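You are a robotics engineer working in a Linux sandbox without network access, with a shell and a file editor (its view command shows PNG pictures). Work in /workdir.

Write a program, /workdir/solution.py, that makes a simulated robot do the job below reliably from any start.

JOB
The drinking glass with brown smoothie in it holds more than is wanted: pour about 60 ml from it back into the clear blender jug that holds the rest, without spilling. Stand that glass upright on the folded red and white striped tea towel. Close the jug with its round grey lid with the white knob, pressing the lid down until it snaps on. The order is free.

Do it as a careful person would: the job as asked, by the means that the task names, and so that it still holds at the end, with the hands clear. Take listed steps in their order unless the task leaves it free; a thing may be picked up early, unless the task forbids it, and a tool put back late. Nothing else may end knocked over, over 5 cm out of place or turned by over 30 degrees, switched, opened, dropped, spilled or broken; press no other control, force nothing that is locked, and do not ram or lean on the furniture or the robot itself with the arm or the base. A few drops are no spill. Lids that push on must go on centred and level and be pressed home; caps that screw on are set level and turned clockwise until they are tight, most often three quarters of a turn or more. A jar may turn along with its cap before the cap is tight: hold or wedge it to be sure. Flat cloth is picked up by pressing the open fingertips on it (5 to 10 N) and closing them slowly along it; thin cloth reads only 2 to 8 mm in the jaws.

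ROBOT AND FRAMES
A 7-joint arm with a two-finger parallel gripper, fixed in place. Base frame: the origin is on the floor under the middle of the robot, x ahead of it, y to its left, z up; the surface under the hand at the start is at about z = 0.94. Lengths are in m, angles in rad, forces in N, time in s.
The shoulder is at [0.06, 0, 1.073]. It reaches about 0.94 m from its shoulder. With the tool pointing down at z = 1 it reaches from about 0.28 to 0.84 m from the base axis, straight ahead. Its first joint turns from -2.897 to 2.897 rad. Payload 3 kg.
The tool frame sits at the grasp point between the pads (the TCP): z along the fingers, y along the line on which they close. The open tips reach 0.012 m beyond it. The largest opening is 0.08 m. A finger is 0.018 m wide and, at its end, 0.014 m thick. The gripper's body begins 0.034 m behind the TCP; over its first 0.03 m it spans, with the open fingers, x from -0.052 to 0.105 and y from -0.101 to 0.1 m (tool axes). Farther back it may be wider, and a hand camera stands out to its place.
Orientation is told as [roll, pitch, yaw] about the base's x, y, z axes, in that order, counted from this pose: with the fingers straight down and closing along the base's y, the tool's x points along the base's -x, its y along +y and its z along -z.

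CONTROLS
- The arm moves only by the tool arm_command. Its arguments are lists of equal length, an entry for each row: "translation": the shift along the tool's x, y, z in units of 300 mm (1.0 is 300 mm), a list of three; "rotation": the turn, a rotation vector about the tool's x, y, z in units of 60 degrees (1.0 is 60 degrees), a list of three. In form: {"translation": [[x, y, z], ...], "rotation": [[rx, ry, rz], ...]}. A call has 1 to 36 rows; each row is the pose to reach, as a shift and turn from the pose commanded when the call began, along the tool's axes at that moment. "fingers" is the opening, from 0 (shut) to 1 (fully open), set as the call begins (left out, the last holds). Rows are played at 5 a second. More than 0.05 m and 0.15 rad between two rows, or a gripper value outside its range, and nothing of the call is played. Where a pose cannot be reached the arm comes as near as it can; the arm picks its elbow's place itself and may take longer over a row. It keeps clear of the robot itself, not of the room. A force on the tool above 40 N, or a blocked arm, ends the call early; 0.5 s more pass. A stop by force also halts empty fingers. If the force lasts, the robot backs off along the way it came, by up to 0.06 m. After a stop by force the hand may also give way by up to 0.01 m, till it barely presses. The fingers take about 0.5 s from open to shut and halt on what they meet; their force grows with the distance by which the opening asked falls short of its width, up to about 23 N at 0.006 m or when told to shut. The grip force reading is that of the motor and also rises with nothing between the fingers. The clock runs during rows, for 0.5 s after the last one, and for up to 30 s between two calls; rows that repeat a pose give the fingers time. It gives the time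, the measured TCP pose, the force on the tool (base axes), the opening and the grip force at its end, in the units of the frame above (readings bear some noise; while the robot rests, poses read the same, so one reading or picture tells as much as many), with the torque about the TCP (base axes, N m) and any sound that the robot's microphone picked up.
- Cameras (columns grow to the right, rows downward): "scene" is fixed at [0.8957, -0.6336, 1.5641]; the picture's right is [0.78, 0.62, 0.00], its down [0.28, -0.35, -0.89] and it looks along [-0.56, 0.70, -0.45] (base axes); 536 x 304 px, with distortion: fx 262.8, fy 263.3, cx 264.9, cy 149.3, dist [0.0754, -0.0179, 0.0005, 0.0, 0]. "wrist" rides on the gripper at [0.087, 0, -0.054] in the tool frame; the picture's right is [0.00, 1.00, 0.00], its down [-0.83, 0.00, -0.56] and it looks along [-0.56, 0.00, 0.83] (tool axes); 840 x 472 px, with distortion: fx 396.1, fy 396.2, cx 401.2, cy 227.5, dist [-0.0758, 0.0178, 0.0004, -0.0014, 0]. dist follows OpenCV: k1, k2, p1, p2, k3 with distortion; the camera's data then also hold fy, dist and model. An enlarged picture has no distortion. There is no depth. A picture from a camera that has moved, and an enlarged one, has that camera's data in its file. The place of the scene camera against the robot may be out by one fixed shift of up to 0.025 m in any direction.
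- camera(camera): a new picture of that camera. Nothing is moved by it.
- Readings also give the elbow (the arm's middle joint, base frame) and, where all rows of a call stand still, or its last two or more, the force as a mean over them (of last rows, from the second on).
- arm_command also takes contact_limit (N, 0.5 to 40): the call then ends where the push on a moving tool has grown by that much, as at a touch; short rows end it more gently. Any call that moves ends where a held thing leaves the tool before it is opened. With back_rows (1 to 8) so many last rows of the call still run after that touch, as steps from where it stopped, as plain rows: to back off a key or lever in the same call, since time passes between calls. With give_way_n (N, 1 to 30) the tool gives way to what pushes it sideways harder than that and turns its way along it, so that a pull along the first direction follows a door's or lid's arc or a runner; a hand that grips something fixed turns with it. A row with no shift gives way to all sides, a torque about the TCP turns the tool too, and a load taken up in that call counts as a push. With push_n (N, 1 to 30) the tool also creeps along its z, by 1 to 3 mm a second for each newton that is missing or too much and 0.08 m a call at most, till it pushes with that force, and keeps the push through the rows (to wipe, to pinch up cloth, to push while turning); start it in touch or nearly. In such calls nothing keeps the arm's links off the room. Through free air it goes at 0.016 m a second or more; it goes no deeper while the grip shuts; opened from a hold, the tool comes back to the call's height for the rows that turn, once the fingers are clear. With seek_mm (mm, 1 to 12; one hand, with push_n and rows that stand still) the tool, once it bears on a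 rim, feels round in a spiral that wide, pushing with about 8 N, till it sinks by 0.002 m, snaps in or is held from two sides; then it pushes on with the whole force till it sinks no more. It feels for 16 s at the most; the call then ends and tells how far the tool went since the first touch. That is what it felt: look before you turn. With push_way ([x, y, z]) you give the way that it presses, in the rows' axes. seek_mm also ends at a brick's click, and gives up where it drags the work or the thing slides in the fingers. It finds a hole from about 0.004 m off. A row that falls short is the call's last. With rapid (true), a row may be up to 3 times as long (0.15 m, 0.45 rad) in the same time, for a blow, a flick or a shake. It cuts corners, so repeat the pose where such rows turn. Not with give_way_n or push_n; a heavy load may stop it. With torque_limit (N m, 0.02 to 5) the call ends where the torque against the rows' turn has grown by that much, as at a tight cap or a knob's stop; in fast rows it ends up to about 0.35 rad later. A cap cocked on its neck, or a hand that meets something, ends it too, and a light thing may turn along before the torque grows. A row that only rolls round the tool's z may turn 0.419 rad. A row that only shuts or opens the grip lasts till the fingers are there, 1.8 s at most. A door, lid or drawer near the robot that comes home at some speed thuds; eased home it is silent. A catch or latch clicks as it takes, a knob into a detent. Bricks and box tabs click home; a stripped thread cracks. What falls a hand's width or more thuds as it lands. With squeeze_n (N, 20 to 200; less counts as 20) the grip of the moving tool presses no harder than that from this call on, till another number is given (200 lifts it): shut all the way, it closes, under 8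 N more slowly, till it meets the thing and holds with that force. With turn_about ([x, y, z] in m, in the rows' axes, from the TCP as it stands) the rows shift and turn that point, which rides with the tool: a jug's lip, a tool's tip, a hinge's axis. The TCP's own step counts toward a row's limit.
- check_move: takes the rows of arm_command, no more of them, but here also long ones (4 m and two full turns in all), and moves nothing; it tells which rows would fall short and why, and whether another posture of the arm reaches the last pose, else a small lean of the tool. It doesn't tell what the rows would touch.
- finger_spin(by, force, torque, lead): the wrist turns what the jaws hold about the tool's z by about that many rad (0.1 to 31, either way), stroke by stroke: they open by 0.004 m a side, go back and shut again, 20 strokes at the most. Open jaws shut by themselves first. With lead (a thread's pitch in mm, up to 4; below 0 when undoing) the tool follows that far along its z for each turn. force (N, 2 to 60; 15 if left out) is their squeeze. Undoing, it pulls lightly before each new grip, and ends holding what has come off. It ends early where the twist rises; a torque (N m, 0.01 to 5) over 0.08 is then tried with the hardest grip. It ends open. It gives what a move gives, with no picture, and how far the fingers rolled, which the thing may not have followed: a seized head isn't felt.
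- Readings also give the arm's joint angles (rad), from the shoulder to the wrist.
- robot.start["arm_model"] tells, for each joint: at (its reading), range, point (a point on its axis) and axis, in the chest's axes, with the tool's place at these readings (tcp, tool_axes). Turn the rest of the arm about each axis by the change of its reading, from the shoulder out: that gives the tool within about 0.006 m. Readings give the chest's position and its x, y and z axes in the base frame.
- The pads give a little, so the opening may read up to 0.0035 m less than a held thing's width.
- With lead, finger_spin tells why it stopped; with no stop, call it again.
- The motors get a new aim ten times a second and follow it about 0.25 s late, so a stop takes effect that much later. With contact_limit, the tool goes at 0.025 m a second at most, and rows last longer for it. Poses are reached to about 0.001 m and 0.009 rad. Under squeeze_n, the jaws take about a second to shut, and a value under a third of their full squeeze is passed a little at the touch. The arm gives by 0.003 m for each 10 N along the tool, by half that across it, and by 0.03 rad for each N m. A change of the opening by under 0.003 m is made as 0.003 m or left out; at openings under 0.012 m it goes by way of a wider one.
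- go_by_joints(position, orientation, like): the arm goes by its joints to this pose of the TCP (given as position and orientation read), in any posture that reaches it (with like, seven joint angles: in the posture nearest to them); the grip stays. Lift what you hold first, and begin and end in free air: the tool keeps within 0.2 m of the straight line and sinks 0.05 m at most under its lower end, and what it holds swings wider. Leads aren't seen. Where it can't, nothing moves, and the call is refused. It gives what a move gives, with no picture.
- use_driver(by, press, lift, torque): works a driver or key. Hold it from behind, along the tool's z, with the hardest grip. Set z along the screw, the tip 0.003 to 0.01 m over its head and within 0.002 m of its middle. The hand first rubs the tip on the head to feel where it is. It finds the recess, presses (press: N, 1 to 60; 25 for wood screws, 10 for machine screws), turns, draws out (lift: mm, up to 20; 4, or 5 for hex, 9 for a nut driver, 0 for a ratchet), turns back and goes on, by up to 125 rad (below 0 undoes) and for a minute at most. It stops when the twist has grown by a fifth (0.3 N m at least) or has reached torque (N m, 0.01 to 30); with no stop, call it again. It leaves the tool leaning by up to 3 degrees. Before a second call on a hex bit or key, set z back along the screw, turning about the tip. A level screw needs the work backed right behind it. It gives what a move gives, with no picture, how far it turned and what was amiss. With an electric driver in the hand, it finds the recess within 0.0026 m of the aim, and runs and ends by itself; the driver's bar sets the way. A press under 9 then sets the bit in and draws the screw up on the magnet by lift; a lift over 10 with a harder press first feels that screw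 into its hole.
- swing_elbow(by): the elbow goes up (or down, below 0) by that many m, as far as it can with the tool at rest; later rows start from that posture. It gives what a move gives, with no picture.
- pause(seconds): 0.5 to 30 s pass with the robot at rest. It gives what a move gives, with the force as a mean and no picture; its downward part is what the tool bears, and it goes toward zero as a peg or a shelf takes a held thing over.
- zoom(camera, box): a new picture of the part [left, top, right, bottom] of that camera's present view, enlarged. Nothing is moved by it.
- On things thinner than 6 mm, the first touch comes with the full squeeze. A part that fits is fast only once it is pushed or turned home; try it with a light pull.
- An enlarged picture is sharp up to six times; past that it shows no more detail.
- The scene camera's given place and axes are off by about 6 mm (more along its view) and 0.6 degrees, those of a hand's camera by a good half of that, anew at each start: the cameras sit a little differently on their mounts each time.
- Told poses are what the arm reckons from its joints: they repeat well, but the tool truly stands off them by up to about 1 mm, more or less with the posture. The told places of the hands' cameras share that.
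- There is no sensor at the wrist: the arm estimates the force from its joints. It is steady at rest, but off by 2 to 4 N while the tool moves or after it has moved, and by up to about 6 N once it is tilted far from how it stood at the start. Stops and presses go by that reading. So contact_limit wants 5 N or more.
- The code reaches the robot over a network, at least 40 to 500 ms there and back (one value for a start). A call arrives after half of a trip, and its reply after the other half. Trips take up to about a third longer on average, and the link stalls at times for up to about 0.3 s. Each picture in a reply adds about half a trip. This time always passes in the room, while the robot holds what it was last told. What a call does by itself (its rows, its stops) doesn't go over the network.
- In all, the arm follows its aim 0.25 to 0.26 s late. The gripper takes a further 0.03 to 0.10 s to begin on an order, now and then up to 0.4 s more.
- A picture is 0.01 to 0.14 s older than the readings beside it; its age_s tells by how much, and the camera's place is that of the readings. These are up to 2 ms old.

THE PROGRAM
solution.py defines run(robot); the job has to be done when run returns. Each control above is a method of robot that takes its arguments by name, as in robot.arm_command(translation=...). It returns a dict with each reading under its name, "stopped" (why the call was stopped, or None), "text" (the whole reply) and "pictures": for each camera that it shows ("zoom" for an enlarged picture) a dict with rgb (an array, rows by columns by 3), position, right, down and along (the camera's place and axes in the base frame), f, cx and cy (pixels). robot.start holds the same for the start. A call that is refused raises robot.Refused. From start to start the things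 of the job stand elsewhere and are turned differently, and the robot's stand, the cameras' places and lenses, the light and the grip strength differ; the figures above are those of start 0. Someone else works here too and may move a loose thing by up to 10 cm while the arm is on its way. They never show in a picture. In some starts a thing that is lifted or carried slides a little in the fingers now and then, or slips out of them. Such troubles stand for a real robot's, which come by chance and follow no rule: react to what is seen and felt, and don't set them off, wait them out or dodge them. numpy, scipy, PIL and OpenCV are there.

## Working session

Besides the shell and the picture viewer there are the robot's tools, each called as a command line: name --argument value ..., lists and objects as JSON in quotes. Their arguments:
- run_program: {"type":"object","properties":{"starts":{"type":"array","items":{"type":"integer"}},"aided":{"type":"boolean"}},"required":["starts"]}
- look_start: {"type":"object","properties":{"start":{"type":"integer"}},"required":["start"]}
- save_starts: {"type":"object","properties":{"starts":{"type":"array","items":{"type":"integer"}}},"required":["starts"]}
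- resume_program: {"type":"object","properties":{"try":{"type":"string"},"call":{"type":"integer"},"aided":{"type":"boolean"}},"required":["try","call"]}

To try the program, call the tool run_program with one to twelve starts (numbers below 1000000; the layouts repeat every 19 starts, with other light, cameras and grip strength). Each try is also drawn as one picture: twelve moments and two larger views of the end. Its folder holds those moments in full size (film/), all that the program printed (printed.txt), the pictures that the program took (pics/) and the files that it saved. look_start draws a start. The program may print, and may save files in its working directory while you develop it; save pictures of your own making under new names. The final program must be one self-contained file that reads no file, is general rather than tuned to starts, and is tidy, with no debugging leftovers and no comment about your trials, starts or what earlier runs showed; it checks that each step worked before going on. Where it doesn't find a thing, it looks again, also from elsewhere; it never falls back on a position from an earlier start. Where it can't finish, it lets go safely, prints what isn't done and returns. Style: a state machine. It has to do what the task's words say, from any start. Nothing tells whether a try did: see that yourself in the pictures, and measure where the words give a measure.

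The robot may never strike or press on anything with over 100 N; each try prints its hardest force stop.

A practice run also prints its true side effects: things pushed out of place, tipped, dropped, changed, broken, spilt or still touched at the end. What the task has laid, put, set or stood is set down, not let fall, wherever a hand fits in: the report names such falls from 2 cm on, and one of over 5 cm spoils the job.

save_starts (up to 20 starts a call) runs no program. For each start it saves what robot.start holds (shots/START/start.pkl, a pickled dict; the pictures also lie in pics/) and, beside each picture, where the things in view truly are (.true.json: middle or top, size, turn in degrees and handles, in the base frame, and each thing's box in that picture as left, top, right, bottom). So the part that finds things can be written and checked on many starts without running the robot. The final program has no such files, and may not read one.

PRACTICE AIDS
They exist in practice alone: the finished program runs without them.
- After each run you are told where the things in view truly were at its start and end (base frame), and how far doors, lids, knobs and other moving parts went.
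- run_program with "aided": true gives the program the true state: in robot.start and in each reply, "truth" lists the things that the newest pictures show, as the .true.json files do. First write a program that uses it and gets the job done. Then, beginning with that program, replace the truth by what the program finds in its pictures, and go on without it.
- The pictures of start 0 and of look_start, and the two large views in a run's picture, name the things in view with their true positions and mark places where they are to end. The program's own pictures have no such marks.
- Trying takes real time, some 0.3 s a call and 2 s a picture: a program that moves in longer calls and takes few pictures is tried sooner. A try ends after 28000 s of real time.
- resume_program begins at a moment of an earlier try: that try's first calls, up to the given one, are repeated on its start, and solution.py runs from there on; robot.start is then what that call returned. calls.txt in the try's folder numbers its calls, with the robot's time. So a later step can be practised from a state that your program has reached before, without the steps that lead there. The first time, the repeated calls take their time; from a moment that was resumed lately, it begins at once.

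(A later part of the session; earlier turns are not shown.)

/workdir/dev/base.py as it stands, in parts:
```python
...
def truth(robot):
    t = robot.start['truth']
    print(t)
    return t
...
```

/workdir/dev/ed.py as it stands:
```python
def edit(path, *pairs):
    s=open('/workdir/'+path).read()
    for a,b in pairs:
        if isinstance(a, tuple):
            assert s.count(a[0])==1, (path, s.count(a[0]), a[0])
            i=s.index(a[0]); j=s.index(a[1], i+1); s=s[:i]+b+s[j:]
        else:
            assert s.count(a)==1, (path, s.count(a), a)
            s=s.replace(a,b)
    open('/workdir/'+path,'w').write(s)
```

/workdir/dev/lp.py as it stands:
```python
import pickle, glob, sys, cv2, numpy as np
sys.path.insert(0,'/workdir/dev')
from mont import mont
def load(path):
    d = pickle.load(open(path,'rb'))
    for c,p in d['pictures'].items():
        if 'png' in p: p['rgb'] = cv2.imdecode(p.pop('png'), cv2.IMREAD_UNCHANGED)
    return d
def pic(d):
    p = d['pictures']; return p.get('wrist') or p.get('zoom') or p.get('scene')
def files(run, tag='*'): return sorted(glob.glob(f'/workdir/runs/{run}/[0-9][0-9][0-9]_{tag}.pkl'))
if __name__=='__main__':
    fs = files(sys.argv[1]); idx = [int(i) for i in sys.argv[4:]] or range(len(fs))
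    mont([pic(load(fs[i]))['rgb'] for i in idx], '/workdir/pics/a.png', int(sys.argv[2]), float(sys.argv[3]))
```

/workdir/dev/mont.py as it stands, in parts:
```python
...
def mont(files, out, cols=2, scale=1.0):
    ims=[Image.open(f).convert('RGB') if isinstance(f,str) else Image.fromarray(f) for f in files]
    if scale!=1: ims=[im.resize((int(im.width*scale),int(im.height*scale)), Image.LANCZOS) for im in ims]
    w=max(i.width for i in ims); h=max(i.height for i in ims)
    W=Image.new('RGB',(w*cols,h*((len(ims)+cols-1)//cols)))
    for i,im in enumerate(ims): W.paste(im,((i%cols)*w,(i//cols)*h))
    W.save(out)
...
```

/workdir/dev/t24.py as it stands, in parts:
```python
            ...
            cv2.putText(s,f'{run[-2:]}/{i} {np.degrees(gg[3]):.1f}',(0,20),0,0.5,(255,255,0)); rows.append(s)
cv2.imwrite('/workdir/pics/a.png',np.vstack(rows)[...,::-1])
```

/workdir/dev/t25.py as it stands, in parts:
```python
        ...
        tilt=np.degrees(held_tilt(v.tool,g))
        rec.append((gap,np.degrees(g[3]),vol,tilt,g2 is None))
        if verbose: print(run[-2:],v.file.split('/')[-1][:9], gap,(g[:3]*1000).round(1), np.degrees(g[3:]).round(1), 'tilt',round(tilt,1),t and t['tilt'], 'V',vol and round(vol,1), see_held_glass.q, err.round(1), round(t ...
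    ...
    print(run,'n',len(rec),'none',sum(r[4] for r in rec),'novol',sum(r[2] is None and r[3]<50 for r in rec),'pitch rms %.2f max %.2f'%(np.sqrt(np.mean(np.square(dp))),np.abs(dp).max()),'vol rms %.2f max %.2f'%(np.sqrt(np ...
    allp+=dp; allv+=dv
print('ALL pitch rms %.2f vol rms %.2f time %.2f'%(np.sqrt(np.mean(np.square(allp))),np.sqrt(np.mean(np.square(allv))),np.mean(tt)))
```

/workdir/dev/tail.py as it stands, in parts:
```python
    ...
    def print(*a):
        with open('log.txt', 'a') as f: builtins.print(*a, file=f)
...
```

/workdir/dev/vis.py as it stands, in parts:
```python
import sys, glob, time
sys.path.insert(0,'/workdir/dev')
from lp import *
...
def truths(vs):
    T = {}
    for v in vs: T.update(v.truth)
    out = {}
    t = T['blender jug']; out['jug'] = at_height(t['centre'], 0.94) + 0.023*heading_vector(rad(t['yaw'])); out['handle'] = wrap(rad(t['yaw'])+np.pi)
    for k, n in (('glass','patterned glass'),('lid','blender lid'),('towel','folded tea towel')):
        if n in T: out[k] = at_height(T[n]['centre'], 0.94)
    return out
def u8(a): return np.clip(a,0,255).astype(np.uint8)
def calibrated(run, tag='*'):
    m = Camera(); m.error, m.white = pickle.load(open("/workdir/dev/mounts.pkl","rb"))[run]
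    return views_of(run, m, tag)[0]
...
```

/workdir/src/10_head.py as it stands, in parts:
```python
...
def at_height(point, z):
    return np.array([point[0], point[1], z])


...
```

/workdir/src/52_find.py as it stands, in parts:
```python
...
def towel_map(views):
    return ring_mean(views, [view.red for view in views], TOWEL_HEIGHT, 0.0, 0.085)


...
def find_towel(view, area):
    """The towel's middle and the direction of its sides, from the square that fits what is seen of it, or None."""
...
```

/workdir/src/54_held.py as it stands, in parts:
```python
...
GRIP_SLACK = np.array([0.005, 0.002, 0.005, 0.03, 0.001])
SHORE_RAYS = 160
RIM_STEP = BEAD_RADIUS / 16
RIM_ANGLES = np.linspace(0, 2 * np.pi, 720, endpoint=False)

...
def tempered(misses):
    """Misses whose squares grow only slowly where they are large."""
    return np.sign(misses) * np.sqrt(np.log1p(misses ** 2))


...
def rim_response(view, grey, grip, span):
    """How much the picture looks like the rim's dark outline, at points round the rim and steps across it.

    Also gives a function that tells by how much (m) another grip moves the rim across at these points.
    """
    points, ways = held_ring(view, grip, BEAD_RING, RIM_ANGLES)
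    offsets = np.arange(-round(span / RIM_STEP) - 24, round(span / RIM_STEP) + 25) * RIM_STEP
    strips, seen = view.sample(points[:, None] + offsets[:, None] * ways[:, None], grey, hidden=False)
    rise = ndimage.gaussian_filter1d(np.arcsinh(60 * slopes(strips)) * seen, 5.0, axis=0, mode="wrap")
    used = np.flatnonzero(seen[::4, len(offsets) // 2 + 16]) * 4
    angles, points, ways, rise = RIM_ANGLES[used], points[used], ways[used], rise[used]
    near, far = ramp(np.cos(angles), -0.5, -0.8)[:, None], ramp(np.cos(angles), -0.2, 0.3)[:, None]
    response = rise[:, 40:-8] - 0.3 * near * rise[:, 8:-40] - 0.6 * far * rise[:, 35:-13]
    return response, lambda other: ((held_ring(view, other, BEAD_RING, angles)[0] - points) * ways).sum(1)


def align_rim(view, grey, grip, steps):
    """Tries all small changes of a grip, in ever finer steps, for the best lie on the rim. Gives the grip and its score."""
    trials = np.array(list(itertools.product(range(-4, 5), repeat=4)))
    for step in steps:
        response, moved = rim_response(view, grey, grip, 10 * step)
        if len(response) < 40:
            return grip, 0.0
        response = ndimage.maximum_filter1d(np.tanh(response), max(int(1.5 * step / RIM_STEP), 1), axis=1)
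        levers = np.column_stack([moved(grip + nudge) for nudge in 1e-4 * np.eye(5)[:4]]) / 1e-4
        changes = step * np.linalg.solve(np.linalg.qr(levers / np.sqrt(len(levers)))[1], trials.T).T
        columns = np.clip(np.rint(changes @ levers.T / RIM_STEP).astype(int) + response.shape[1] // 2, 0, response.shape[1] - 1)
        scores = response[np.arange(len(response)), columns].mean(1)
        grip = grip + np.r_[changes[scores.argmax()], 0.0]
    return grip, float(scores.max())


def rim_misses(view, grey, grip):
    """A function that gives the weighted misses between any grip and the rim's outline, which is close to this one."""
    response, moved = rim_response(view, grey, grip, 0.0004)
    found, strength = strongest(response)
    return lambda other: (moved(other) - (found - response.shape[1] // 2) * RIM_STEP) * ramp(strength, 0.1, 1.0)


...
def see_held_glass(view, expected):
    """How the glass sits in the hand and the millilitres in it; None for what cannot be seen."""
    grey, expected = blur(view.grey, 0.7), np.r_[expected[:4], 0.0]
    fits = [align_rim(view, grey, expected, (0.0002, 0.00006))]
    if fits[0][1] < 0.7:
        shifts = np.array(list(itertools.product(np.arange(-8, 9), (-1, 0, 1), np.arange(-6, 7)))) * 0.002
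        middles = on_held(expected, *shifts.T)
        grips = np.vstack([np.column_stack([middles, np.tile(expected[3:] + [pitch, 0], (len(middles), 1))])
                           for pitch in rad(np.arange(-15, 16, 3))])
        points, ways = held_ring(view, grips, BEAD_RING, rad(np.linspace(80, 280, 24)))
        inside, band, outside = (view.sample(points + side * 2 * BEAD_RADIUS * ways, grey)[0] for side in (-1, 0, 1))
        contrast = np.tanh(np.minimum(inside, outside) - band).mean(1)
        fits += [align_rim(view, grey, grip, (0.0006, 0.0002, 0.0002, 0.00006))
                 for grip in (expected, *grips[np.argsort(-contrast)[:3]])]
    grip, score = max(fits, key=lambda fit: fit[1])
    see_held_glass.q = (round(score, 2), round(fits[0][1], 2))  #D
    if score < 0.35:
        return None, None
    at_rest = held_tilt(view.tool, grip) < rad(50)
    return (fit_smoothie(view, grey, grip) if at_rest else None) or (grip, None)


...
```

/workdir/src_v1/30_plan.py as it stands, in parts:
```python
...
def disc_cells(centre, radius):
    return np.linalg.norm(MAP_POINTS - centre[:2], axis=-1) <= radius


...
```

```bash
cd /workdir && python3 - <<'EOF'
import sys; sys.path.insert(0,'/workdir/dev')
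from ed import edit
edit('src/54_held.py',
('np.tanh(response), max','np.tanh(response / SOFT), max'),
('SHORE_RAYS = 160\n','SHORE_RAYS = 160\nimport os; SOFT=float(os.environ.get("SOFT",3)); FAR=float(os.environ.get("FAR",0.6)); GOOD=float(os.environ.get("GOOD",0.55))  #D\n'),
('- 0.6 * far *','- FAR * far *'),
('fits[0][1] < 0.7','fits[0][1] < GOOD'),
('''    if score < 0.35:
        return None, None
''','''    if score < 0.25:
        return None, None
    for _ in range(2):
        rim, rough = rim_misses(view, grey, grip), grip
        grip = least_squares(lambda grip: np.r_[tempered(rim(grip) / 0.00015), (grip - rough) / GRIP_SLACK], rough, x_scale=GRIP_SLACK).x
'''))
edit('dev/t25.py',
("rec.append((gap,np.degrees(g[3]),vol,tilt,g2 is None))","rec.append((gap,np.degrees(g[3]),vol,tilt,g2 is None,err@v.tool,see_held_glass.q[0]))"),
("    allp+=dp;","    E=np.array([r[5] for r in rec if r[0]>0.0695]); E=E-np.nanmedian(E,0); print('    err rms',np.sqrt(np.nanmean(E**2,0)).round(2),'max',np.nanmax(np.abs(E),0).round(1),'scores',np.percentile([r[6] for r in rec],[0,20,50]))\n    allp+=dp;"))
EOF
(SOFT=3 FAR=0.6 python3 dev/t25.py > /tmp/a1 2>&1 &  SOFT=3 FAR=0.2 python3 dev/t25.py > /tmp/a2 2>&1; wait); cat /tmp/a1 /tmp/a2
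```

```text
014_start44 n 21 none 0 novol 0 pitch rms 0.17 max 0.43 vol rms 0.74 max 1.61
    err rms [0.45 0.39 0.27] max [0.9 0.8 0.6] scores [0.55 0.58 0.63]
014_start43 n 20 none 0 novol 0 pitch rms 0.38 max 1.11 vol rms 0.45 max 1.25
    err rms [0.37 0.37 0.31] max [0.7 0.8 0.8] scores [0.6   0.638 0.69 ]
014_start40 n 25 none 0 novol 7 pitch rms 0.15 max 0.40 vol rms 1.18 max 2.78
    err rms [0.54 0.59 0.41] max [1.1 1.7 1.1] scores [0.5   0.558 0.61 ]
013_start43 n 15 none 0 novol 3 pitch rms 0.28 max 0.52 vol rms 0.58 max 1.41
    err rms [0.43 0.52 0.43] max [0.9 1.5 0.9] scores [0.29 0.55 0.58]
012_start41 n 10 none 0 novol 0 pitch rms 0.20 max 0.52 vol rms 0.00 max 0.00
    err rms [0.36 0.56 0.39] max [0.8 1.2 0.7] scores [0.54  0.578 0.65 ]
012_start39 n 16 none 0 novol 0 pitch rms 0.15 max 0.34 vol rms 0.00 max 0.00
    err rms [0.27 0.61 0.35] max [0.5 1.6 0.8] scores [0.57  0.66  0.695]
ALL pitch rms 0.25 vol rms 0.81 time 0.49
014_start44 n 21 none 0 novol 0 pitch rms 0.13 max 0.35 vol rms 0.66 max 1.43
    err rms [0.45 0.39 0.28] max [0.9 0.8 0.6] scores [0.49 0.53 0.56]
014_start43 n 20 none 0 novol 0 pitch rms 0.30 max 1.09 vol rms 0.39 max 1.05
    err rms [0.36 0.38 0.28] max [0.7 0.9 0.8] scores [0.49  0.548 0.625]
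014_start40 n 25 none 0 novol 8 pitch rms 0.13 max 0.35 vol rms 0.99 max 1.98
    err rms [0.67 0.55 0.75] max [1.7 1.5 2.7] scores [0.43  0.524 0.58 ]
013_start43 n 15 none 1 novol 3 pitch rms 0.17 max 0.33 vol rms 0.38 max 0.93
    err rms [0.4  0.52 0.36] max [0.8 1.5 0.6] scores [0.19  0.494 0.51 ]
012_start41 n 10 none 0 novol 0 pitch rms 0.17 max 0.45 vol rms 0.00 max 0.00
    err rms [0.36 0.55 0.4 ] max [0.8 1.2 0.7] scores [0.49 0.5  0.55]
012_start39 n 16 none 0 novol 0 pitch rms 0.43 max 1.27 vol rms 0.00 max 0.00
    err rms [0.37 0.62 0.74] max [1.  1.6 2.4] scores [0.51  0.6   0.625]
ALL pitch rms 0.27 vol rms 0.68 time 0.65
```

```bash
cd /workdir && python3 - <<'EOF'
import sys; sys.path.insert(0,'/workdir/dev')
from ed import edit
edit('src/54_held.py',
('response / SOFT','response / 3'),
('import os; SOFT=float(os.environ.get("SOFT",3)); FAR=float(os.environ.get("FAR",0.6)); GOOD=float(os.environ.get("GOOD",0.55))  #D\n',''),
('- FAR * far *','- 0.5 * far *'),
('fits[0][1] < GOOD','fits[0][1] < 0.62'))
from vis import *
vs=[v for v in calibrated('014_start43') if v.tag=='inspect'][:1]+[v for v in calibrated('014_start44') if v.tag=='inspect']
ims=[]
for v in vs:
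    t=at_height(v.truth['folded tea towel']['centre'],0.94); find_towel.q=None
    print(find_towel(v,disc_cells(t,0.14)),find_towel.q,(towel_map([v])*disc_cells(t,0.14)).max())
    ims+=[u8(v.rgb),u8(np.dstack([v.red]*3)*255)]
mont(ims,'pics/a.png',2,0.8)
EOF
```

```text
None (0.18, np.float64(0.003)) 0.38542414
(array([ 0.3635, -0.0815,  0.94  ]), np.float64(1.3089969389957472)) (0.31, np.float64(0.003)) 0.41755897
```

View /workdir/pics/a.png

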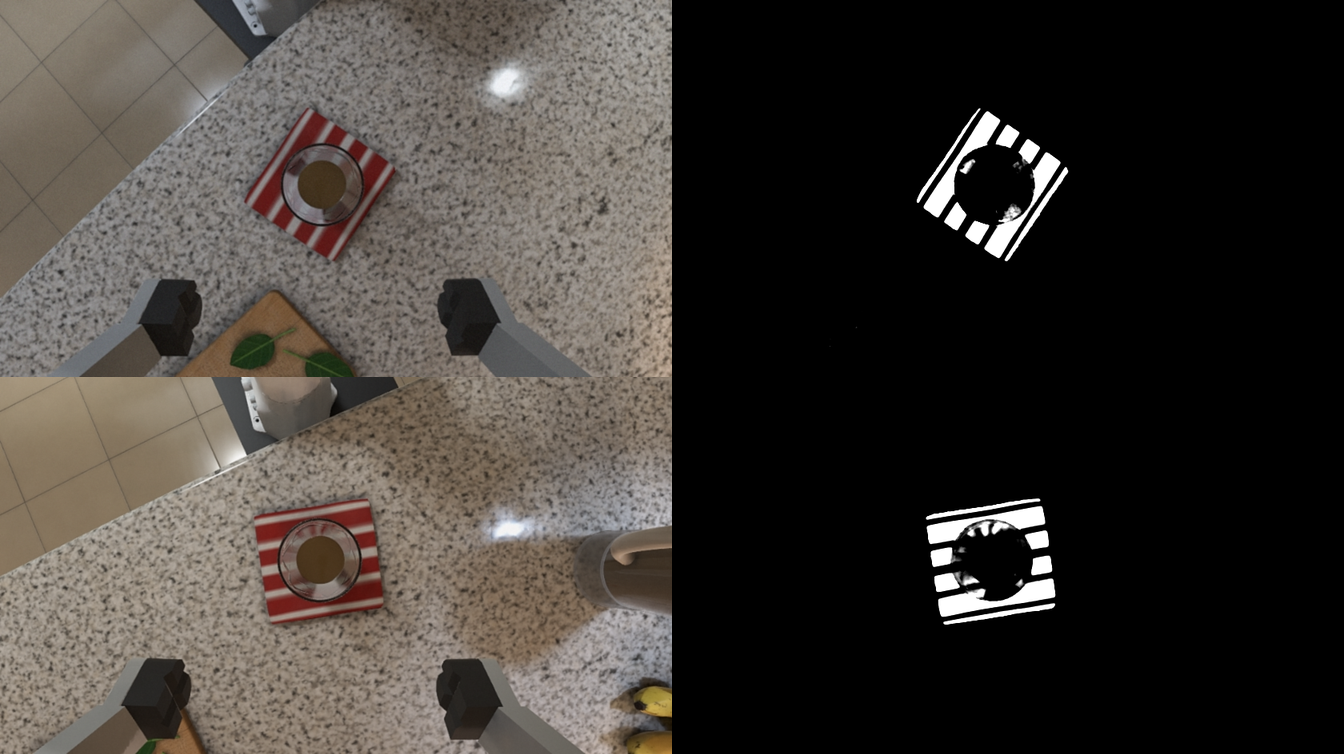

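```bash
cd /workdir && ls && ls src dev && wc -l src/*.py && cat src/10_head.py src/60_job.py
```

```text
dev
pics
runs
shots
solution.py
src
src_v1
start0
dev:
base.py
build.sh
cal.py
cam0.py
collect.py
ed.py
ex1.py
ex2.py
ex3.py
ex4.py
ex5.py
kin.py
kin0.py
log.py
lp.py
mont.py
mounts.pkl
pk.py
t1.py
t10.py
t11.py
t12.py
t13.py
t14.py
t15.py
t16.py
t17.py
t18.py
t19.py
t2.py
t20.py
t21.py
t22.py
t23.py
t24.py
t25.py
t3.py
t4.py
t5.py
t6.py
t7.py
t8.py
t9.py
tail.py
vis.py

src:
10_head.py
20_kin.py
30_plan.py
40_arm.py
50_view.py
52_find.py
54_held.py
58_room.py
60_job.py
   75 src/10_head.py
  141 src/20_kin.py
   67 src/30_plan.py
  130 src/40_arm.py
  212 src/50_view.py
  216 src/52_find.py
  216 src/54_held.py
  108 src/58_room.py
  573 src/60_job.py
 1738 total
"""Pour about 60 ml of smoothie from the glass back into the blender jug, stand
the glass on the striped tea towel and press the lid onto the jug.

The job runs as a state machine (class Job). Everything is found with the hand's
camera, whose mounting is calibrated on the speckled worktop. The glass is held
from the side and tipped forward; the camera looks into it and reads the level.

A hand pose is [x, y, z, heading, dip]: the fingers point along the heading and
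dip below the horizontal, close sideways, and the camera is on top.
"""
import itertools

import cv2
import numpy as np
from scipy import ndimage
from scipy.optimize import brentq, least_squares
from scipy.spatial.transform import Rotation

rad = np.radians
UP = np.array([0.0, 0.0, 1.0])

WANTED_ML = 60.0
WORKTOP_Z = 0.94

# The things of the job (m); heights count from their feet.
GLASS_HEIGHT = 0.114
GLASS_FOOT_RADIUS = 0.0315
GLASS_RIM_RADIUS = 0.0418
BEAD_RING = 0.0405  # the middle line of the round bead that forms the rim
BEAD_RADIUS = 0.0013
GLASS_DEPTH = 0.1036  # from that line to the floor
BORE_AT_RIM = 0.0392
BORE_TAPER = 0.0903
JUG_HEIGHT = 0.245
JUG_RADIUS = 0.066
JUG_SPOUT_REACH = 0.080
JUG_HANDLE_REACH = 0.125
JUG_USUAL_LEVEL = 0.14
JUG_LIQUID_RADIUS = 0.056  # at that level
JUG_TAPER = 0.07
LID_RADIUS = 0.069
LID_EDGE_HEIGHT = 0.0175
LID_DISC_HEIGHT = 0.023
LID_HEIGHT = 0.049
LID_PLUG = 0.010
KNOB_RADIUS = 0.0215
TOWEL_SIDE = 0.16
TOWEL_HEIGHT = 0.017


class Trouble(Exception):
    """A step did not work out."""


def heading_vector(angle):
    return np.array([np.cos(angle), np.sin(angle), 0.0])


def unit(vectors):
    return vectors / np.linalg.norm(vectors, axis=-1, keepdims=True)


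def wrap(angle):
    return (angle + np.pi) % (2 * np.pi) - np.pi


def at_height(point, z):
    return np.array([point[0], point[1], z])


def apart(a, b):
    """Distance between two places, seen from above."""
    return float(np.hypot(a[0] - b[0], a[1] - b[1]))


# ---------------------------------------------------------------- the job

TRAVEL_Z = WORKTOP_Z + JUG_HEIGHT + 0.09
SIDE_HEADINGS = rad(np.r_[10:50:5, 50:151:10])
TOP_HEADINGS = rad(np.arange(80, 281, 20))
SWEEPS = ((-56, -28, 0, 28), (-70, -42, -14, 14, 42), (-84, -63, -35, -7, 21, 56))
GLASS_DIP = rad(14)
GLASS_GRASP_HEIGHT = 0.052
GLASS_GRASP_AHEAD = 0.0095
KNOB_GRASP_HEIGHT = 0.0375
LID_SEAT = JUG_HEIGHT - LID_PLUG
LID_GRIP = np.array([0.0, 0.0, KNOB_GRASP_HEIGHT - LID_EDGE_HEIGHT, rad(90), 0.0])
LID_BALLS = np.array([[0.05 * np.cos(a), 0.05 * np.sin(a), 0.02, 0.02] for a in rad(np.arange(0, 360, 45))])
HELD_GAPS = {"glass": (0.06, 0.0785), "lid": (0.028, 0.048)}
POUR_CLEARANCE = 0.02
POUR_LEAD = 0.02
POUR_PACE = (0.004, rad(0.8))
POUR_SECONDS = 2.5
POUR_RESERVE_ML = 9.0
POUR_TOLERANCE_ML = 3.5
MOST_POURS = 7
MOST_REGRASPS = 3
MOST_TROUBLES = 10
MOST_STEPS = 150


def raised(pose, z=TRAVEL_Z):
    return hand_pose(at_height(pose, max(pose[2], z)), *pose[3:])


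def shifted(pose, up=0.0, back=0.0, left=0.0):
    shift = up * UP - back * heading_vector(pose[3]) + left * heading_vector(pose[3] + np.pi / 2)
    return hand_pose(pose[:3] + shift, *pose[3:])


def around(place, reach=SEARCH_REACH):
    return disc_cells(place, reach)


def pour_lag(volume):
    """How far past brimming the thick smoothie needs to be tilted to run down to that volume in time."""
    return rad(2.65 + 0.04 * max(38.0 - volume, 0.0))


class Job:
    """The state machine. Each state is a method that does one step, checks it and names the next state."""

    def __init__(self, robot):
        self.robot, self.arm, self.camera, self.room = robot, Arm(robot), Camera(), Room()
        self.held = self.grip = self.first_grip = self.taken_from = self.refuges = None
        self.full_ml = self.left_ml = self.first_level = self.unloaded = None
        self.tried_headings = []
        self.extra_lag = 0.0
        self.poured = self.stood = self.closed = self.surveyed = False
        self.surveys = self.pours = self.regrasps = self.troubles = 0

    def run(self):
        state = self.survey
        for _ in range(MOST_STEPS):
            print(state.__name__, self.arm.reading["t"])  #D
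            self.robot.tag = state.__name__  #D
            try:
                state = state()
            except (Trouble, self.robot.Refused, ValueError) as trouble:
                if not isinstance(trouble, Trouble): import traceback; print(traceback.format_exc())  #D
                print(f"{state.__name__}: {trouble}")
                self.troubles += 1
                state = self.recover if self.troubles <= MOST_TROUBLES + 3 else None
            if state is None:
                break
        self.report()

    def report(self):
        steps = (("pouring", self.poured), ("standing the glass on the towel", self.stood), ("closing the jug", self.closed))
        left = [name for name, done in steps if not done]
        if self.full_ml is not None:
            print(f"Poured about {self.full_ml - self.left_ml:.0f} ml.")
        print("Not done: " + ", ".join(left) + "." if left else "The job is done.")

    def next_step(self):
        if not self.surveyed:
            return self.survey if self.troubles <= MOST_TROUBLES else None
        if not (self.poured and self.stood):
            return self.take_glass
        return self.inspect if self.closed else self.take_lid

    # ------------------------------------------------------------ looking and travelling

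    def look(self):
        picture = self.robot.camera(camera="wrist")["pictures"]["wrist"]
        return View(picture, self.camera, self.arm.position, self.arm.axes, self.arm.gap)

    def held_balls(self):
        if self.held == "glass":
            return np.column_stack([on_held(self.grip, 0.0, 0.0, np.array([-0.025, -0.055, -0.082])), [0.045, 0.038, 0.034]])
        return LID_BALLS if self.held == "lid" else NOTHING_HELD

    def travel(self, plans, extra=0.0, aim=(), aimed_legs=0):
        """Picks the best of the plans (lists of poses), goes to its first pose and tells which it was."""
        obstacles, aimed_at = self.room.obstacles(*aim)
        for _ in range(2):
            here, routes = self.arm.pose, []
            for goal, *rest in plans:
                reach, angle, z, heading, dip = to_polar(raised(goal))
                inner = from_polar([np.clip(reach, 0.4, 0.6), angle, z, max(heading, rad(55)), dip])
                routes += [[here, goal, goal, *rest], [here, raised(goal), goal, *rest],
                           [raised(here), raised(goal), goal, *rest], [raised(here, here[2] + 0.08), inner, goal, *rest]]
            index, cost = self.arm.choose(routes, obstacles, np.repeat(np.broadcast_to(extra, len(plans)), 4),
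                                          held=self.held_balls(), aimed_at=aimed_at, last_legs=aimed_legs)
            print('   route', index, round(cost, 2), None if index is None else np.degrees(to_polar(routes[index][2])[3]).round())  #D
            if cost < 0.8 * COLLISION:
                self.arm.move(*routes[index][:3], pace=CAREFUL if self.held == "glass" else BRISK)
                return index // 4
            self.arm.raise_elbow()
        raise Trouble("no clear way was found")

    def look_down(self, point, distance=0.31):
        """A picture of a point, from as nearly straight above as the arm gets."""
        choices = list(itertools.product(rad(np.arange(35, 171, 15)), (90, 80, 70, 60)))
        self.travel([[camera_pose(point, azimuth(point) + heading, rad(slope), distance)] for heading, slope in choices],
                    [(90 - slope) / 7 for _, slope in choices])
        return self.look()

    def approach(self, name, place, turns, way, aimed_legs):
        """Goes to the start of the way to a thing, from a side not tried before if that is easy. Gives the heading."""
        headings = azimuth(place) + turns
        shunned = sum(3 * np.exp(-((headings - tried) / rad(20)) ** 2) for thing, tried in self.tried_headings if thing == name)
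        heading = headings[self.travel([way(heading) for heading in headings], shunned, [name], aimed_legs)]
        self.tried_headings.append((name, heading))
        return heading

    def close_in(self, name, turns, way, aimed_legs, see_far, see_near):
        """Goes to the first two poses on the way to a thing and looks from each, until it stays put. Gives the heading."""
        for _ in range(4):
            heading = self.approach(name, getattr(self.room, name), turns, way, aimed_legs)
            if see_far() <= 0.02:
                far, near = way(heading)[:2]
                self.arm.move(near, pace=CAREFUL)
                if see_near() <= 0.02:
                    return heading
                self.arm.move(raised(self.arm.pose, far[2]), pace=CAREFUL)
            self.tried_headings.pop()
        raise Trouble(f"the {name} does not stay in one place")

    # ------------------------------------------------------------ survey

    def sweep(self):
        """Pictures of the whole worktop from above; each survey takes them from other places."""
        arm, side = self.arm, 1 if azimuth(self.arm.pose) > 0 else -1
        inner = [from_polar([0.34, angle, WORKTOP_Z + 0.5, np.pi, rad(80)]) for angle in side * rad([42, 0, -42])]
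        if self.surveys:
            self.travel([inner[:1]])
        arm.unwind(inner[0], [side * rad(42), -0.29, 0.0, 1.33, 0.0, 2.26, 0.0])
        views = [self.look()]
        for pose in inner[1:]:
            arm.move(pose)
            views.append(self.look())
        for angle in rad(SWEEPS[self.surveys % len(SWEEPS)])[::side]:
            eye = at_height(SHOULDER + 0.68 * heading_vector(angle), WORKTOP_Z + 0.48)
            if self.room.worktop[around(eye, 0.15)].mean() > 0.5:
                arm.move(camera_pose(eye, angle + rad(60), rad(85), 0.0))
                views.append(self.look())
        self.surveys += 1
        return views

    def survey(self):
        room, views = self.room, self.sweep()
        for _ in range(2):
            calibrate(views, self.camera)
        bare = bare_cells(views)
        room.outline_worktop(bare.any(0))
        room.find_things(views)
        room.map_clutter(views, bare)
        if room.lid is not None and room.lid_foot > LID_SEAT / 2:
            room.jug = room.lid
        elif not any(self.see_jug(spot) for spot in room.jug_spots(views, bare.any(0))):
            room.jug = None
        print('   found', room.glass, room.glass_foot, room.lid, room.lid_foot, room.towel, room.jug, room.jug_level, room.handle, self.camera.error)  #D
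        missing = [name for name in ("glass", "towel", "lid", "jug") if getattr(room, name) is None]
        if missing:
            raise Trouble("not found: " + ", ".join(missing))
        if not (self.poured and self.stood):
            for place, side in ((room.towel, -1), (room.towel, 1), (room.glass, 1), (room.glass, -1)):
                views.append(self.look_down(place + 0.14 * heading_vector(azimuth(place) + side * rad(135)), 0.45))
        room.map_clutter(views, bare_cells(views))
        self.surveyed, self.stood = True, room.glass_on_towel()
        return self.next_step()

    def see_jug(self, guess):
        """Looks into the open jug near a place for where it stands, its level and its handle. Tells whether it is there."""
        room = self.room
        for aside in (0.0, 0.04, -0.04, 0.02):
            view = self.look_down(guess + JUG_USUAL_LEVEL * UP + aside * heading_vector(azimuth(guess) + np.pi / 2))
            found = find_jug(view, around(guess))
            print('   jug', found)  #D
            if found is not None:
                moved, guess = apart(found[0], guess), found[0]
                (room.jug, room.jug_level), room.handle = found, find_handle(view, guess)
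                if moved < 0.03:
                    return True
        return False

    # ------------------------------------------------------------ the glass

    def see_glass(self, view=None):
        """Finds the standing glass anew and tells by how much it has moved."""
        room = self.room
        place = find_glass(view or self.look(), around(room.glass), room.glass_foot, room.glass)
        if place is None:
            raise Trouble("the glass is not where it was")
        moved, room.glass = apart(place, room.glass), place
        print('   glass', place, round(moved, 4))  #D
        return moved

    def take_glass(self):
        arm, room = self.arm, self.room

        def way(heading):
            foot = hand_pose(room.glass + room.glass_foot * UP, heading, GLASS_DIP)
            return [shifted(foot, *stop) for stop in ((0.18, 0.16), (0.09, 0.075), (GLASS_GRASP_HEIGHT, 0.04),
                                                      (GLASS_GRASP_HEIGHT, GLASS_GRASP_AHEAD), (0.2, GLASS_GRASP_AHEAD))]

        *_, before, grasp, lifted = way(self.close_in("glass", SIDE_HEADINGS, way, 4, self.see_glass, self.see_glass))
        arm.move(before, pace=CAREFUL)
        arm.settle(before)
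        arm.move(grasp, pace=SLOW)
        arm.stay(1.2, fingers=0.0)
        rim = room.glass + (room.glass_foot + GLASS_HEIGHT - BEAD_RADIUS) * UP
        self.grip = np.r_[(rim - grasp[:3]) @ tool_axes(*grasp[3:]), GLASS_DIP, 0.0]
        self.check_glass(self.look())
        self.held, self.first_grip, self.stood = "glass", self.grip, False
        self.refuges = itertools.cycle([self.stand_glass, self.put_glass_back])
        self.taken_from, room.glass = room.glass + room.glass_foot * UP, None
        arm.move(lifted, pace=CAREFUL)
        self.check_glass(self.look())
        return self.stand_glass if self.poured else self.carry_glass

    def check_hold(self, name):
        least, most = HELD_GAPS[name]
        if not least < self.arm.gap < most:
            raise Trouble(f"the {name} is not in the hand")

    def check_glass(self, view):
        """Reads anew how the glass sits in the hand. Gives the millilitres in it, where they can be read."""
        self.check_hold("glass")
        grip, volume = see_held_glass(view, self.grip)
        if grip is None:
            raise Trouble("the glass is not seen in the hand")
        print('   grip', (grip[:3] * 1000).round(1), np.degrees(grip[3:]).round(1), self.arm.gap, 'tilt', np.degrees(held_tilt(view.tool, grip)).round(1), 'V', volume and round(volume, 1), see_held_glass.q)  #D
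< truncated lines 401-420 >
...RADIUS, 0.0, 0.0)[0]
        return shifted(pose_with(lip, self.room.jug, heading, self.grip[3] + tilt), height, POUR_LEAD + back, left)

    def tip(self, tilt, pace=CAREFUL, **offsets):
        *_, heading, dip = self.arm.pose
        tilts = np.linspace(dip - self.grip[3], tilt, int(abs(tilt - dip + self.grip[3]) / rad(8)) + 2)
        self.arm.move(*(self.pour_pose(heading, angle, **offsets) for angle in tilts[1:]), pace=pace)

    def read_volume(self, expected):
        """The millilitres in the glass: a reading that agrees with what is expected or with one at another tilt."""
        readings = []
        for tilt in rad([0, 18, 36]):
            self.tip(min(tilt, 0.6 * brimming_tilt(max([expected or 0.0, *readings]) or 200.0)))
            self.arm.stay(0.8, trust=0.6)
            volume = self.check_glass(self.look())
            if volume is not None:
                agreeing = [other for other in readings if abs(other - volume) < 6.0]
                if agreeing or (expected is not None and abs(expected - volume) < 6.0):
                    return (agreeing or [volume])[0]
                readings.append(volume)
        if not readings:
            raise Trouble("the level in the glass cannot be read")
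        return float(np.median(readings + ([] if expected is None else [expected])))

    def carry_glass(self):
        """Brings the glass over the jug and reads how much it holds."""
        plans = [[self.pour_pose(heading, tilt) for tilt in rad([0, 30, 60, 90])]
                 for heading in azimuth(self.room.jug) + SIDE_HEADINGS]
        self.travel(plans, aim=["jug"], aimed_legs=3)
        self.left_ml = self.read_volume(self.left_ml)
        if not self.pours:
            self.full_ml, self.first_level = self.left_ml, self.room.jug_level
        return self.pour

    def sight_jug(self):
        """Finds the jug past the half tilted glass and tells by how much it has moved."""
        room = self.room
        for back, left in ((0.02, 0.0), (0.1, 0.06), (0.1, -0.06), (-0.05, 0.0)):
            self.tip(min(rad(45), brimming_tilt(self.left_ml) - rad(15)), back=back, left=left)
            place = glimpse_jug([self.look_past_glass()], room.jug, room.jug_level)
            print('   jug seen', None if place is None else (place - room.jug).round(4), glimpse_jug.q)  #D
            if place is not None:
                return room.move_jug(place)
        room.doubt("jug")
        raise Trouble("the jug is not where it was")

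    def pour(self):
        """One careful tip: the first stops short of the amount, the next ones make it up."""
        arm, target = self.arm, max(self.full_ml - WANTED_ML, 0.0)
        excess = self.left_ml - target
        if excess < POUR_TOLERANCE_ML or self.pours >= MOST_POURS:
            self.poured = True
            return self.stand_glass
        if self.glass_has_slid() and self.regrasps < MOST_REGRASPS:
            self.regrasps += 1
            return self.stand_glass
        if self.sight_jug() > 0.02:
            arm.move(hand_pose(arm.pose[:3] + 0.05 * UP, arm.heading, self.grip[3]), pace=CAREFUL)
            return self.carry_glass
        aim = target + POUR_RESERVE_ML * (excess > 2 * POUR_RESERVE_ML)
        self.tip(brimming_tilt(self.left_ml) - rad(3))
        self.check_glass(self.look())
        self.pours += 1
        self.tip(brimming_tilt(aim) + pour_lag(aim) + self.extra_lag, POUR_PACE)
        arm.stay(POUR_SECONDS, trust=0.6)
        view = self.look()
        self.tip(rad(45) if aim > 150 else rad(30))
        self.check_glass(view)
        reached = held_tilt(view.tool, self.grip)
        expected = self.left_ml = min(brimming_volume(reached - pour_lag(aim) - self.extra_lag), self.left_ml)
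        self.left_ml = self.read_volume(expected)
        self.extra_lag = np.clip(reached - brimming_tilt(self.left_ml) - pour_lag(self.left_ml), rad(-1.5), rad(3.0))
        self.room.jug_level = self.first_level + 1e-6 * (self.full_ml - self.left_ml) / (np.pi * JUG_LIQUID_RADIUS ** 2)
        print('   POUR aim', round(aim, 1), 'reached', np.degrees(reached).round(2), 'expected', round(expected, 1), 'left', round(self.left_ml, 1), 'extra lag', np.degrees(self.extra_lag).round(2), 'poured', round(self.full_ml - self.left_ml, 1))  #D
        return self.pour

    def glass_way(self, spot, heading):
        """Poses that bring the glass down on a spot, and the hand away; the hand stays steep enough to clear the worktop."""
        foot = on_held(self.grip, 0.0, 0.0, BEAD_RADIUS - GLASS_HEIGHT)[0]
        dip = max(self.grip[3], GLASS_DIP - rad(1))
        rest = pose_with(foot, spot + GLASS_FOOT_RADIUS * np.sin(dip - self.grip[3]) * UP, heading, dip)
        return [shifted(rest, *stop) for stop in ((0.15, 0.12), (0.06, 0.07), (0.025, 0.0), (0.0, 0.0),
                                                  (0.0, 0.04), (0.045, 0.07), (0.14, 0.12))]

    def see_towel(self, view):
        """Finds the towel anew and tells by how much it has moved, or None."""
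        room = self.room
        find_towel.q = None  #D
        found = find_towel(view, around(room.towel))
        print('   towel', found and (found[0] - room.towel).round(4), find_towel.q)  #D
        if found is None:
            return None
        moved = apart(found[0], room.towel)
        if moved > 0.02:
            room.towel, room.towel_turn = found
        return moved

    def stand_glass(self):
        arm, room = self.arm, self.room

        def way(heading):
            return self.glass_way(room.towel + TOWEL_HEIGHT * UP, heading)

        def see_through_mouth():
            upright = arm.pose
            dip = min(rad(36), self.grip[3] + 0.6 * brimming_tilt(self.left_ml or 200.0))
            arm.move(hand_pose(upright[:3], upright[3], dip), pace=CAREFUL)
            view = self.look_past_glass()
            arm.move(upright, pace=CAREFUL)
            moved = self.see_towel(view)
            if moved is None:
                room.doubt("towel")
                raise Trouble("the towel is not where it was")
            return moved

        heading = self.close_in("towel", SIDE_HEADINGS, way, 6, see_through_mouth,
                                lambda: self.see_towel(self.look_past_glass()) or 0.0)
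        self.set_glass_down(room.towel + TOWEL_HEIGHT * UP, heading)
        view = self.look()
        self.see_glass(view)
        self.see_towel(view)
        self.stood = room.glass_on_towel()
        return self.next_step()

    def set_glass_down(self, spot, heading):
        arm, room = self.arm, self.room
        arm.move(self.glass_way(spot, heading)[2], pace=CAREFUL)
        self.check_glass(self.look())
        self.lower(self.glass_way(spot, heading)[3], 0.012)
        self.let_go()
        room.glass, room.glass_foot = at_height(spot, WORKTOP_Z), spot[2] - WORKTOP_Z
        here = arm.pose
        arm.move(shifted(here, 0.0, 0.04), pace=SLOW)
        arm.move(shifted(here, 0.045, 0.07), shifted(here, 0.14, 0.12), pace=CAREFUL)

    def lower(self, rest, slack):
        """Lowers what is held until it is borne, which has to be at most slack above the pose of rest."""
        arm, height = self.arm, np.inf
        arm.move(shifted(rest, 0.012), pace=SLOW)
        arm.settle(shifted(rest, 0.012))
        for _ in range(4):
            touched = arm.touch(shifted(rest, -0.009), 6.0)
            sunk, height = height - (arm.position[2] - rest[2]), arm.position[2] - rest[2]
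            print('   touch', touched, round(height, 4), arm.force, arm.sounds)  #D
            self.check_hold(self.held)
            if not touched or height < 0.003 or sunk < 0.0015:
                break
        if not touched or height > slack:
            raise Trouble(f"the {self.held} does not come to rest where it should")

    def let_go(self):
        self.arm.stay(1.0, fingers=1.0)
        self.held = None

    # ------------------------------------------------------------ the lid

    def see_lid(self):
        """Finds the lying lid anew and tells by how much it has moved."""
        room, view = self.room, self.look()
        place = find_lid(view, around(room.lid), room.lid_foot)
        if place is None:
            raise Trouble("the lid is not where it was")
        moved, room.lid = apart(place, room.lid), place
        print('   lid', place, round(moved, 4))  #D
        return moved

    def take_lid(self):
        arm, room = self.arm, self.room
        if room.lid_foot < LID_SEAT / 2:
            if not self.see_jug(room.jug):
                raise Trouble("the jug is not where it was")
            print('   JUG SAYS', round((room.jug_level - self.first_level) * 10100, 1), 'handle', room.handle)  #D

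        def way(heading):
            foot = hand_pose(room.lid + room.lid_foot * UP, heading, rad(90))
            return [shifted(foot, *stop) for stop in ((0.22 - 0.4 * room.lid_foot, -0.03), (0.1, 0.0), (KNOB_GRASP_HEIGHT, 0.0))]

        _, above, grasp = way(self.close_in("lid", TOP_HEADINGS, way, 1, self.see_lid, self.see_lid))
        arm.move(shifted(grasp, 0.015), pace=CAREFUL)
        arm.move(grasp, pace=SLOW)
        arm.settle(grasp)
        arm.stay(1.2, fingers=0.0)
        self.check_hold("lid")
        self.held, self.grip = "lid", LID_GRIP
        self.taken_from, room.lid = room.lid + room.lid_foot * UP, None
        arm.move(above, pace=CAREFUL)
        self.look_past_lid()
        return self.seat_lid

    def look_past_lid(self):
        """Reads anew how the lid sits in the hand, and gives the picture."""
        self.check_hold("lid")
        view = self.look()
        grip = see_lid_edge(view, self.grip)
        if grip is None:
            raise Trouble("the lid is not seen in the hand")
        print('   lid grip', (grip[:3] * 1000).round(1), np.degrees(grip[3:]).round(1), self.arm.gap, see_lid_edge.q)  #D
        hide_lid(view, grip)
        self.grip = grip
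        return view

    def lid_over(self, spot, heading):
        """The pose in which the held lid lies level with its foot on a spot."""
        dip = self.grip[3] if abs(self.grip[3] - LID_GRIP[3]) > rad(2) else LID_GRIP[3]
        return pose_with(self.grip[:3], spot + LID_EDGE_HEIGHT * UP, heading, dip)

    def seat_lid(self):
        """Looks at the jug from both sides of the lid, then lowers the lid into its mouth."""
        arm, room = self.arm, self.room

        def way(heading):
            seated = self.lid_over(room.jug + LID_SEAT * UP, heading)
            return [shifted(seated, *stop) for stop in ((0.07, 0.03, 0.13), (0.07, 0.03, -0.13), (0.035, 0.0, 0.0), (0.0, 0.0, 0.0))]

        heading = self.approach("jug", room.jug, TOP_HEADINGS, way, 2)
        views = [self.look_past_lid()]
        arm.move(way(heading)[1])
        views.append(self.look_past_lid())
        place = glimpse_jug(views[1:], room.jug, room.jug_level)
        both = glimpse_jug(views, room.jug, room.jug_level)
        print('   jug seen', None if place is None else (place - room.jug).round(4), None if both is None else (both - room.jug).round(4), glimpse_jug.q)  #D
        if both is None:
            room.doubt("jug")
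            raise Trouble("the jug is not where it was")
        if apart(both, room.jug) > 0.004 and room.move_jug(both) > 0.02:
            return self.seat_lid
        arm.move(way(heading)[2], pace=CAREFUL)
        self.look_past_lid()
        arm.sounds, self.unloaded = "", arm.force
        self.lower(way(heading)[3], 0.004)
        return self.press_lid

    def press_lid(self):
        arm, room = self.arm, self.room
        for push in (15, 22, 30):
            if "snap" not in arm.sounds:
                arm.stay(2.0, push_n=push)
                print('   push', arm.position, arm.force, arm.sounds)  #D
        for _ in range(4):
            load = arm.force[2] - self.unloaded[2]
            if load > 3.0:
                arm.aim = arm.position
                arm.play([shifted(arm.pose, 0.00035 * load)] * 3, trust=1.0)
        if "snap" not in arm.sounds:
            raise Trouble("the lid has not snapped on")
        self.let_go()
        room.lid, room.lid_foot = room.jug, LID_SEAT
        here = arm.pose
        arm.move(shifted(here, 0.03), pace=SLOW)
        arm.move(shifted(here, 0.065))
        view = self.look()
        edge = see_lid_edge(view, np.r_[(room.jug + (LID_SEAT + LID_EDGE_HEIGHT) * UP - view.tcp) @ view.tool, here[4], 0.0])
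        print('   lid on', None if edge is None else ((view.tcp + view.tool @ edge[:3] - room.jug - (LID_SEAT + LID_EDGE_HEIGHT) * UP).round(4), np.degrees(held_tilt(view.tool, edge)).round(1)), see_lid_edge.q)  #D
        self.closed = True
        return self.next_step()

    # ------------------------------------------------------------ the end, and what goes wrong

    def inspect(self):
        """A last look at the glass and the towel, from above and with the hand clear."""
        room = self.room
        view = self.look_down(room.glass + 0.05 * UP, 0.4)
        glass, towel = find_glass(view, around(room.glass), TOWEL_HEIGHT, room.glass), find_towel(view, around(room.towel))
        print('   inspect', glass, towel)  #D
        if glass is None or towel is None:
            raise Trouble("the glass is not seen on the towel")
        room.glass, (room.towel, room.towel_turn) = glass, towel
        if not room.glass_on_towel():
            raise Trouble("the glass does not stand on the towel")
        return None

    def recover(self):
        """Gets clear and has what is in the hand set down; after that the job goes on from a new survey."""
        arm, self.surveyed = self.arm, False
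        arm.stay(0.4, trust=1.0)
        if self.held is None or not HELD_GAPS[self.held][0] < arm.gap < HELD_GAPS[self.held][1]:
            self.let_go()
            if arm.pose[2] < TRAVEL_Z:
                arm.move(hand_pose(arm.aim - 0.05 * arm.aim_axes[:, 2], *arm.pose[3:]), pace=SLOW)
                arm.move(raised(arm.pose, min(arm.pose[2] + 0.12, TRAVEL_Z)), pace=CAREFUL)
            return self.next_step()
        clear = at_height(arm.aim, min(arm.aim[2] + 0.06, max(arm.aim[2], TRAVEL_Z + 0.03)))
        arm.move(hand_pose(clear, arm.heading, max(self.grip[3], GLASS_DIP)), pace=CAREFUL)
        return next(self.refuges) if self.held == "glass" else self.put_lid_back

    def put_glass_back(self):
        spot = self.taken_from
        self.set_glass_down(spot, self.approach("towel", spot, SIDE_HEADINGS, lambda heading: self.glass_way(spot, heading), 6))
        return self.next_step()

    def put_lid_back(self):
        spot = self.taken_from

        def way(heading):
            return [shifted(self.lid_over(spot, heading), height) for height in (0.1, 0.025, 0.0)]

        _, above, rest = way(self.approach("jug", spot, TOP_HEADINGS, way, 2))
        self.arm.move(above, pace=CAREFUL)
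        self.lower(rest, 0.02)
        self.let_go()
        return self.recover


def run(robot):
    Job(robot).run()
```

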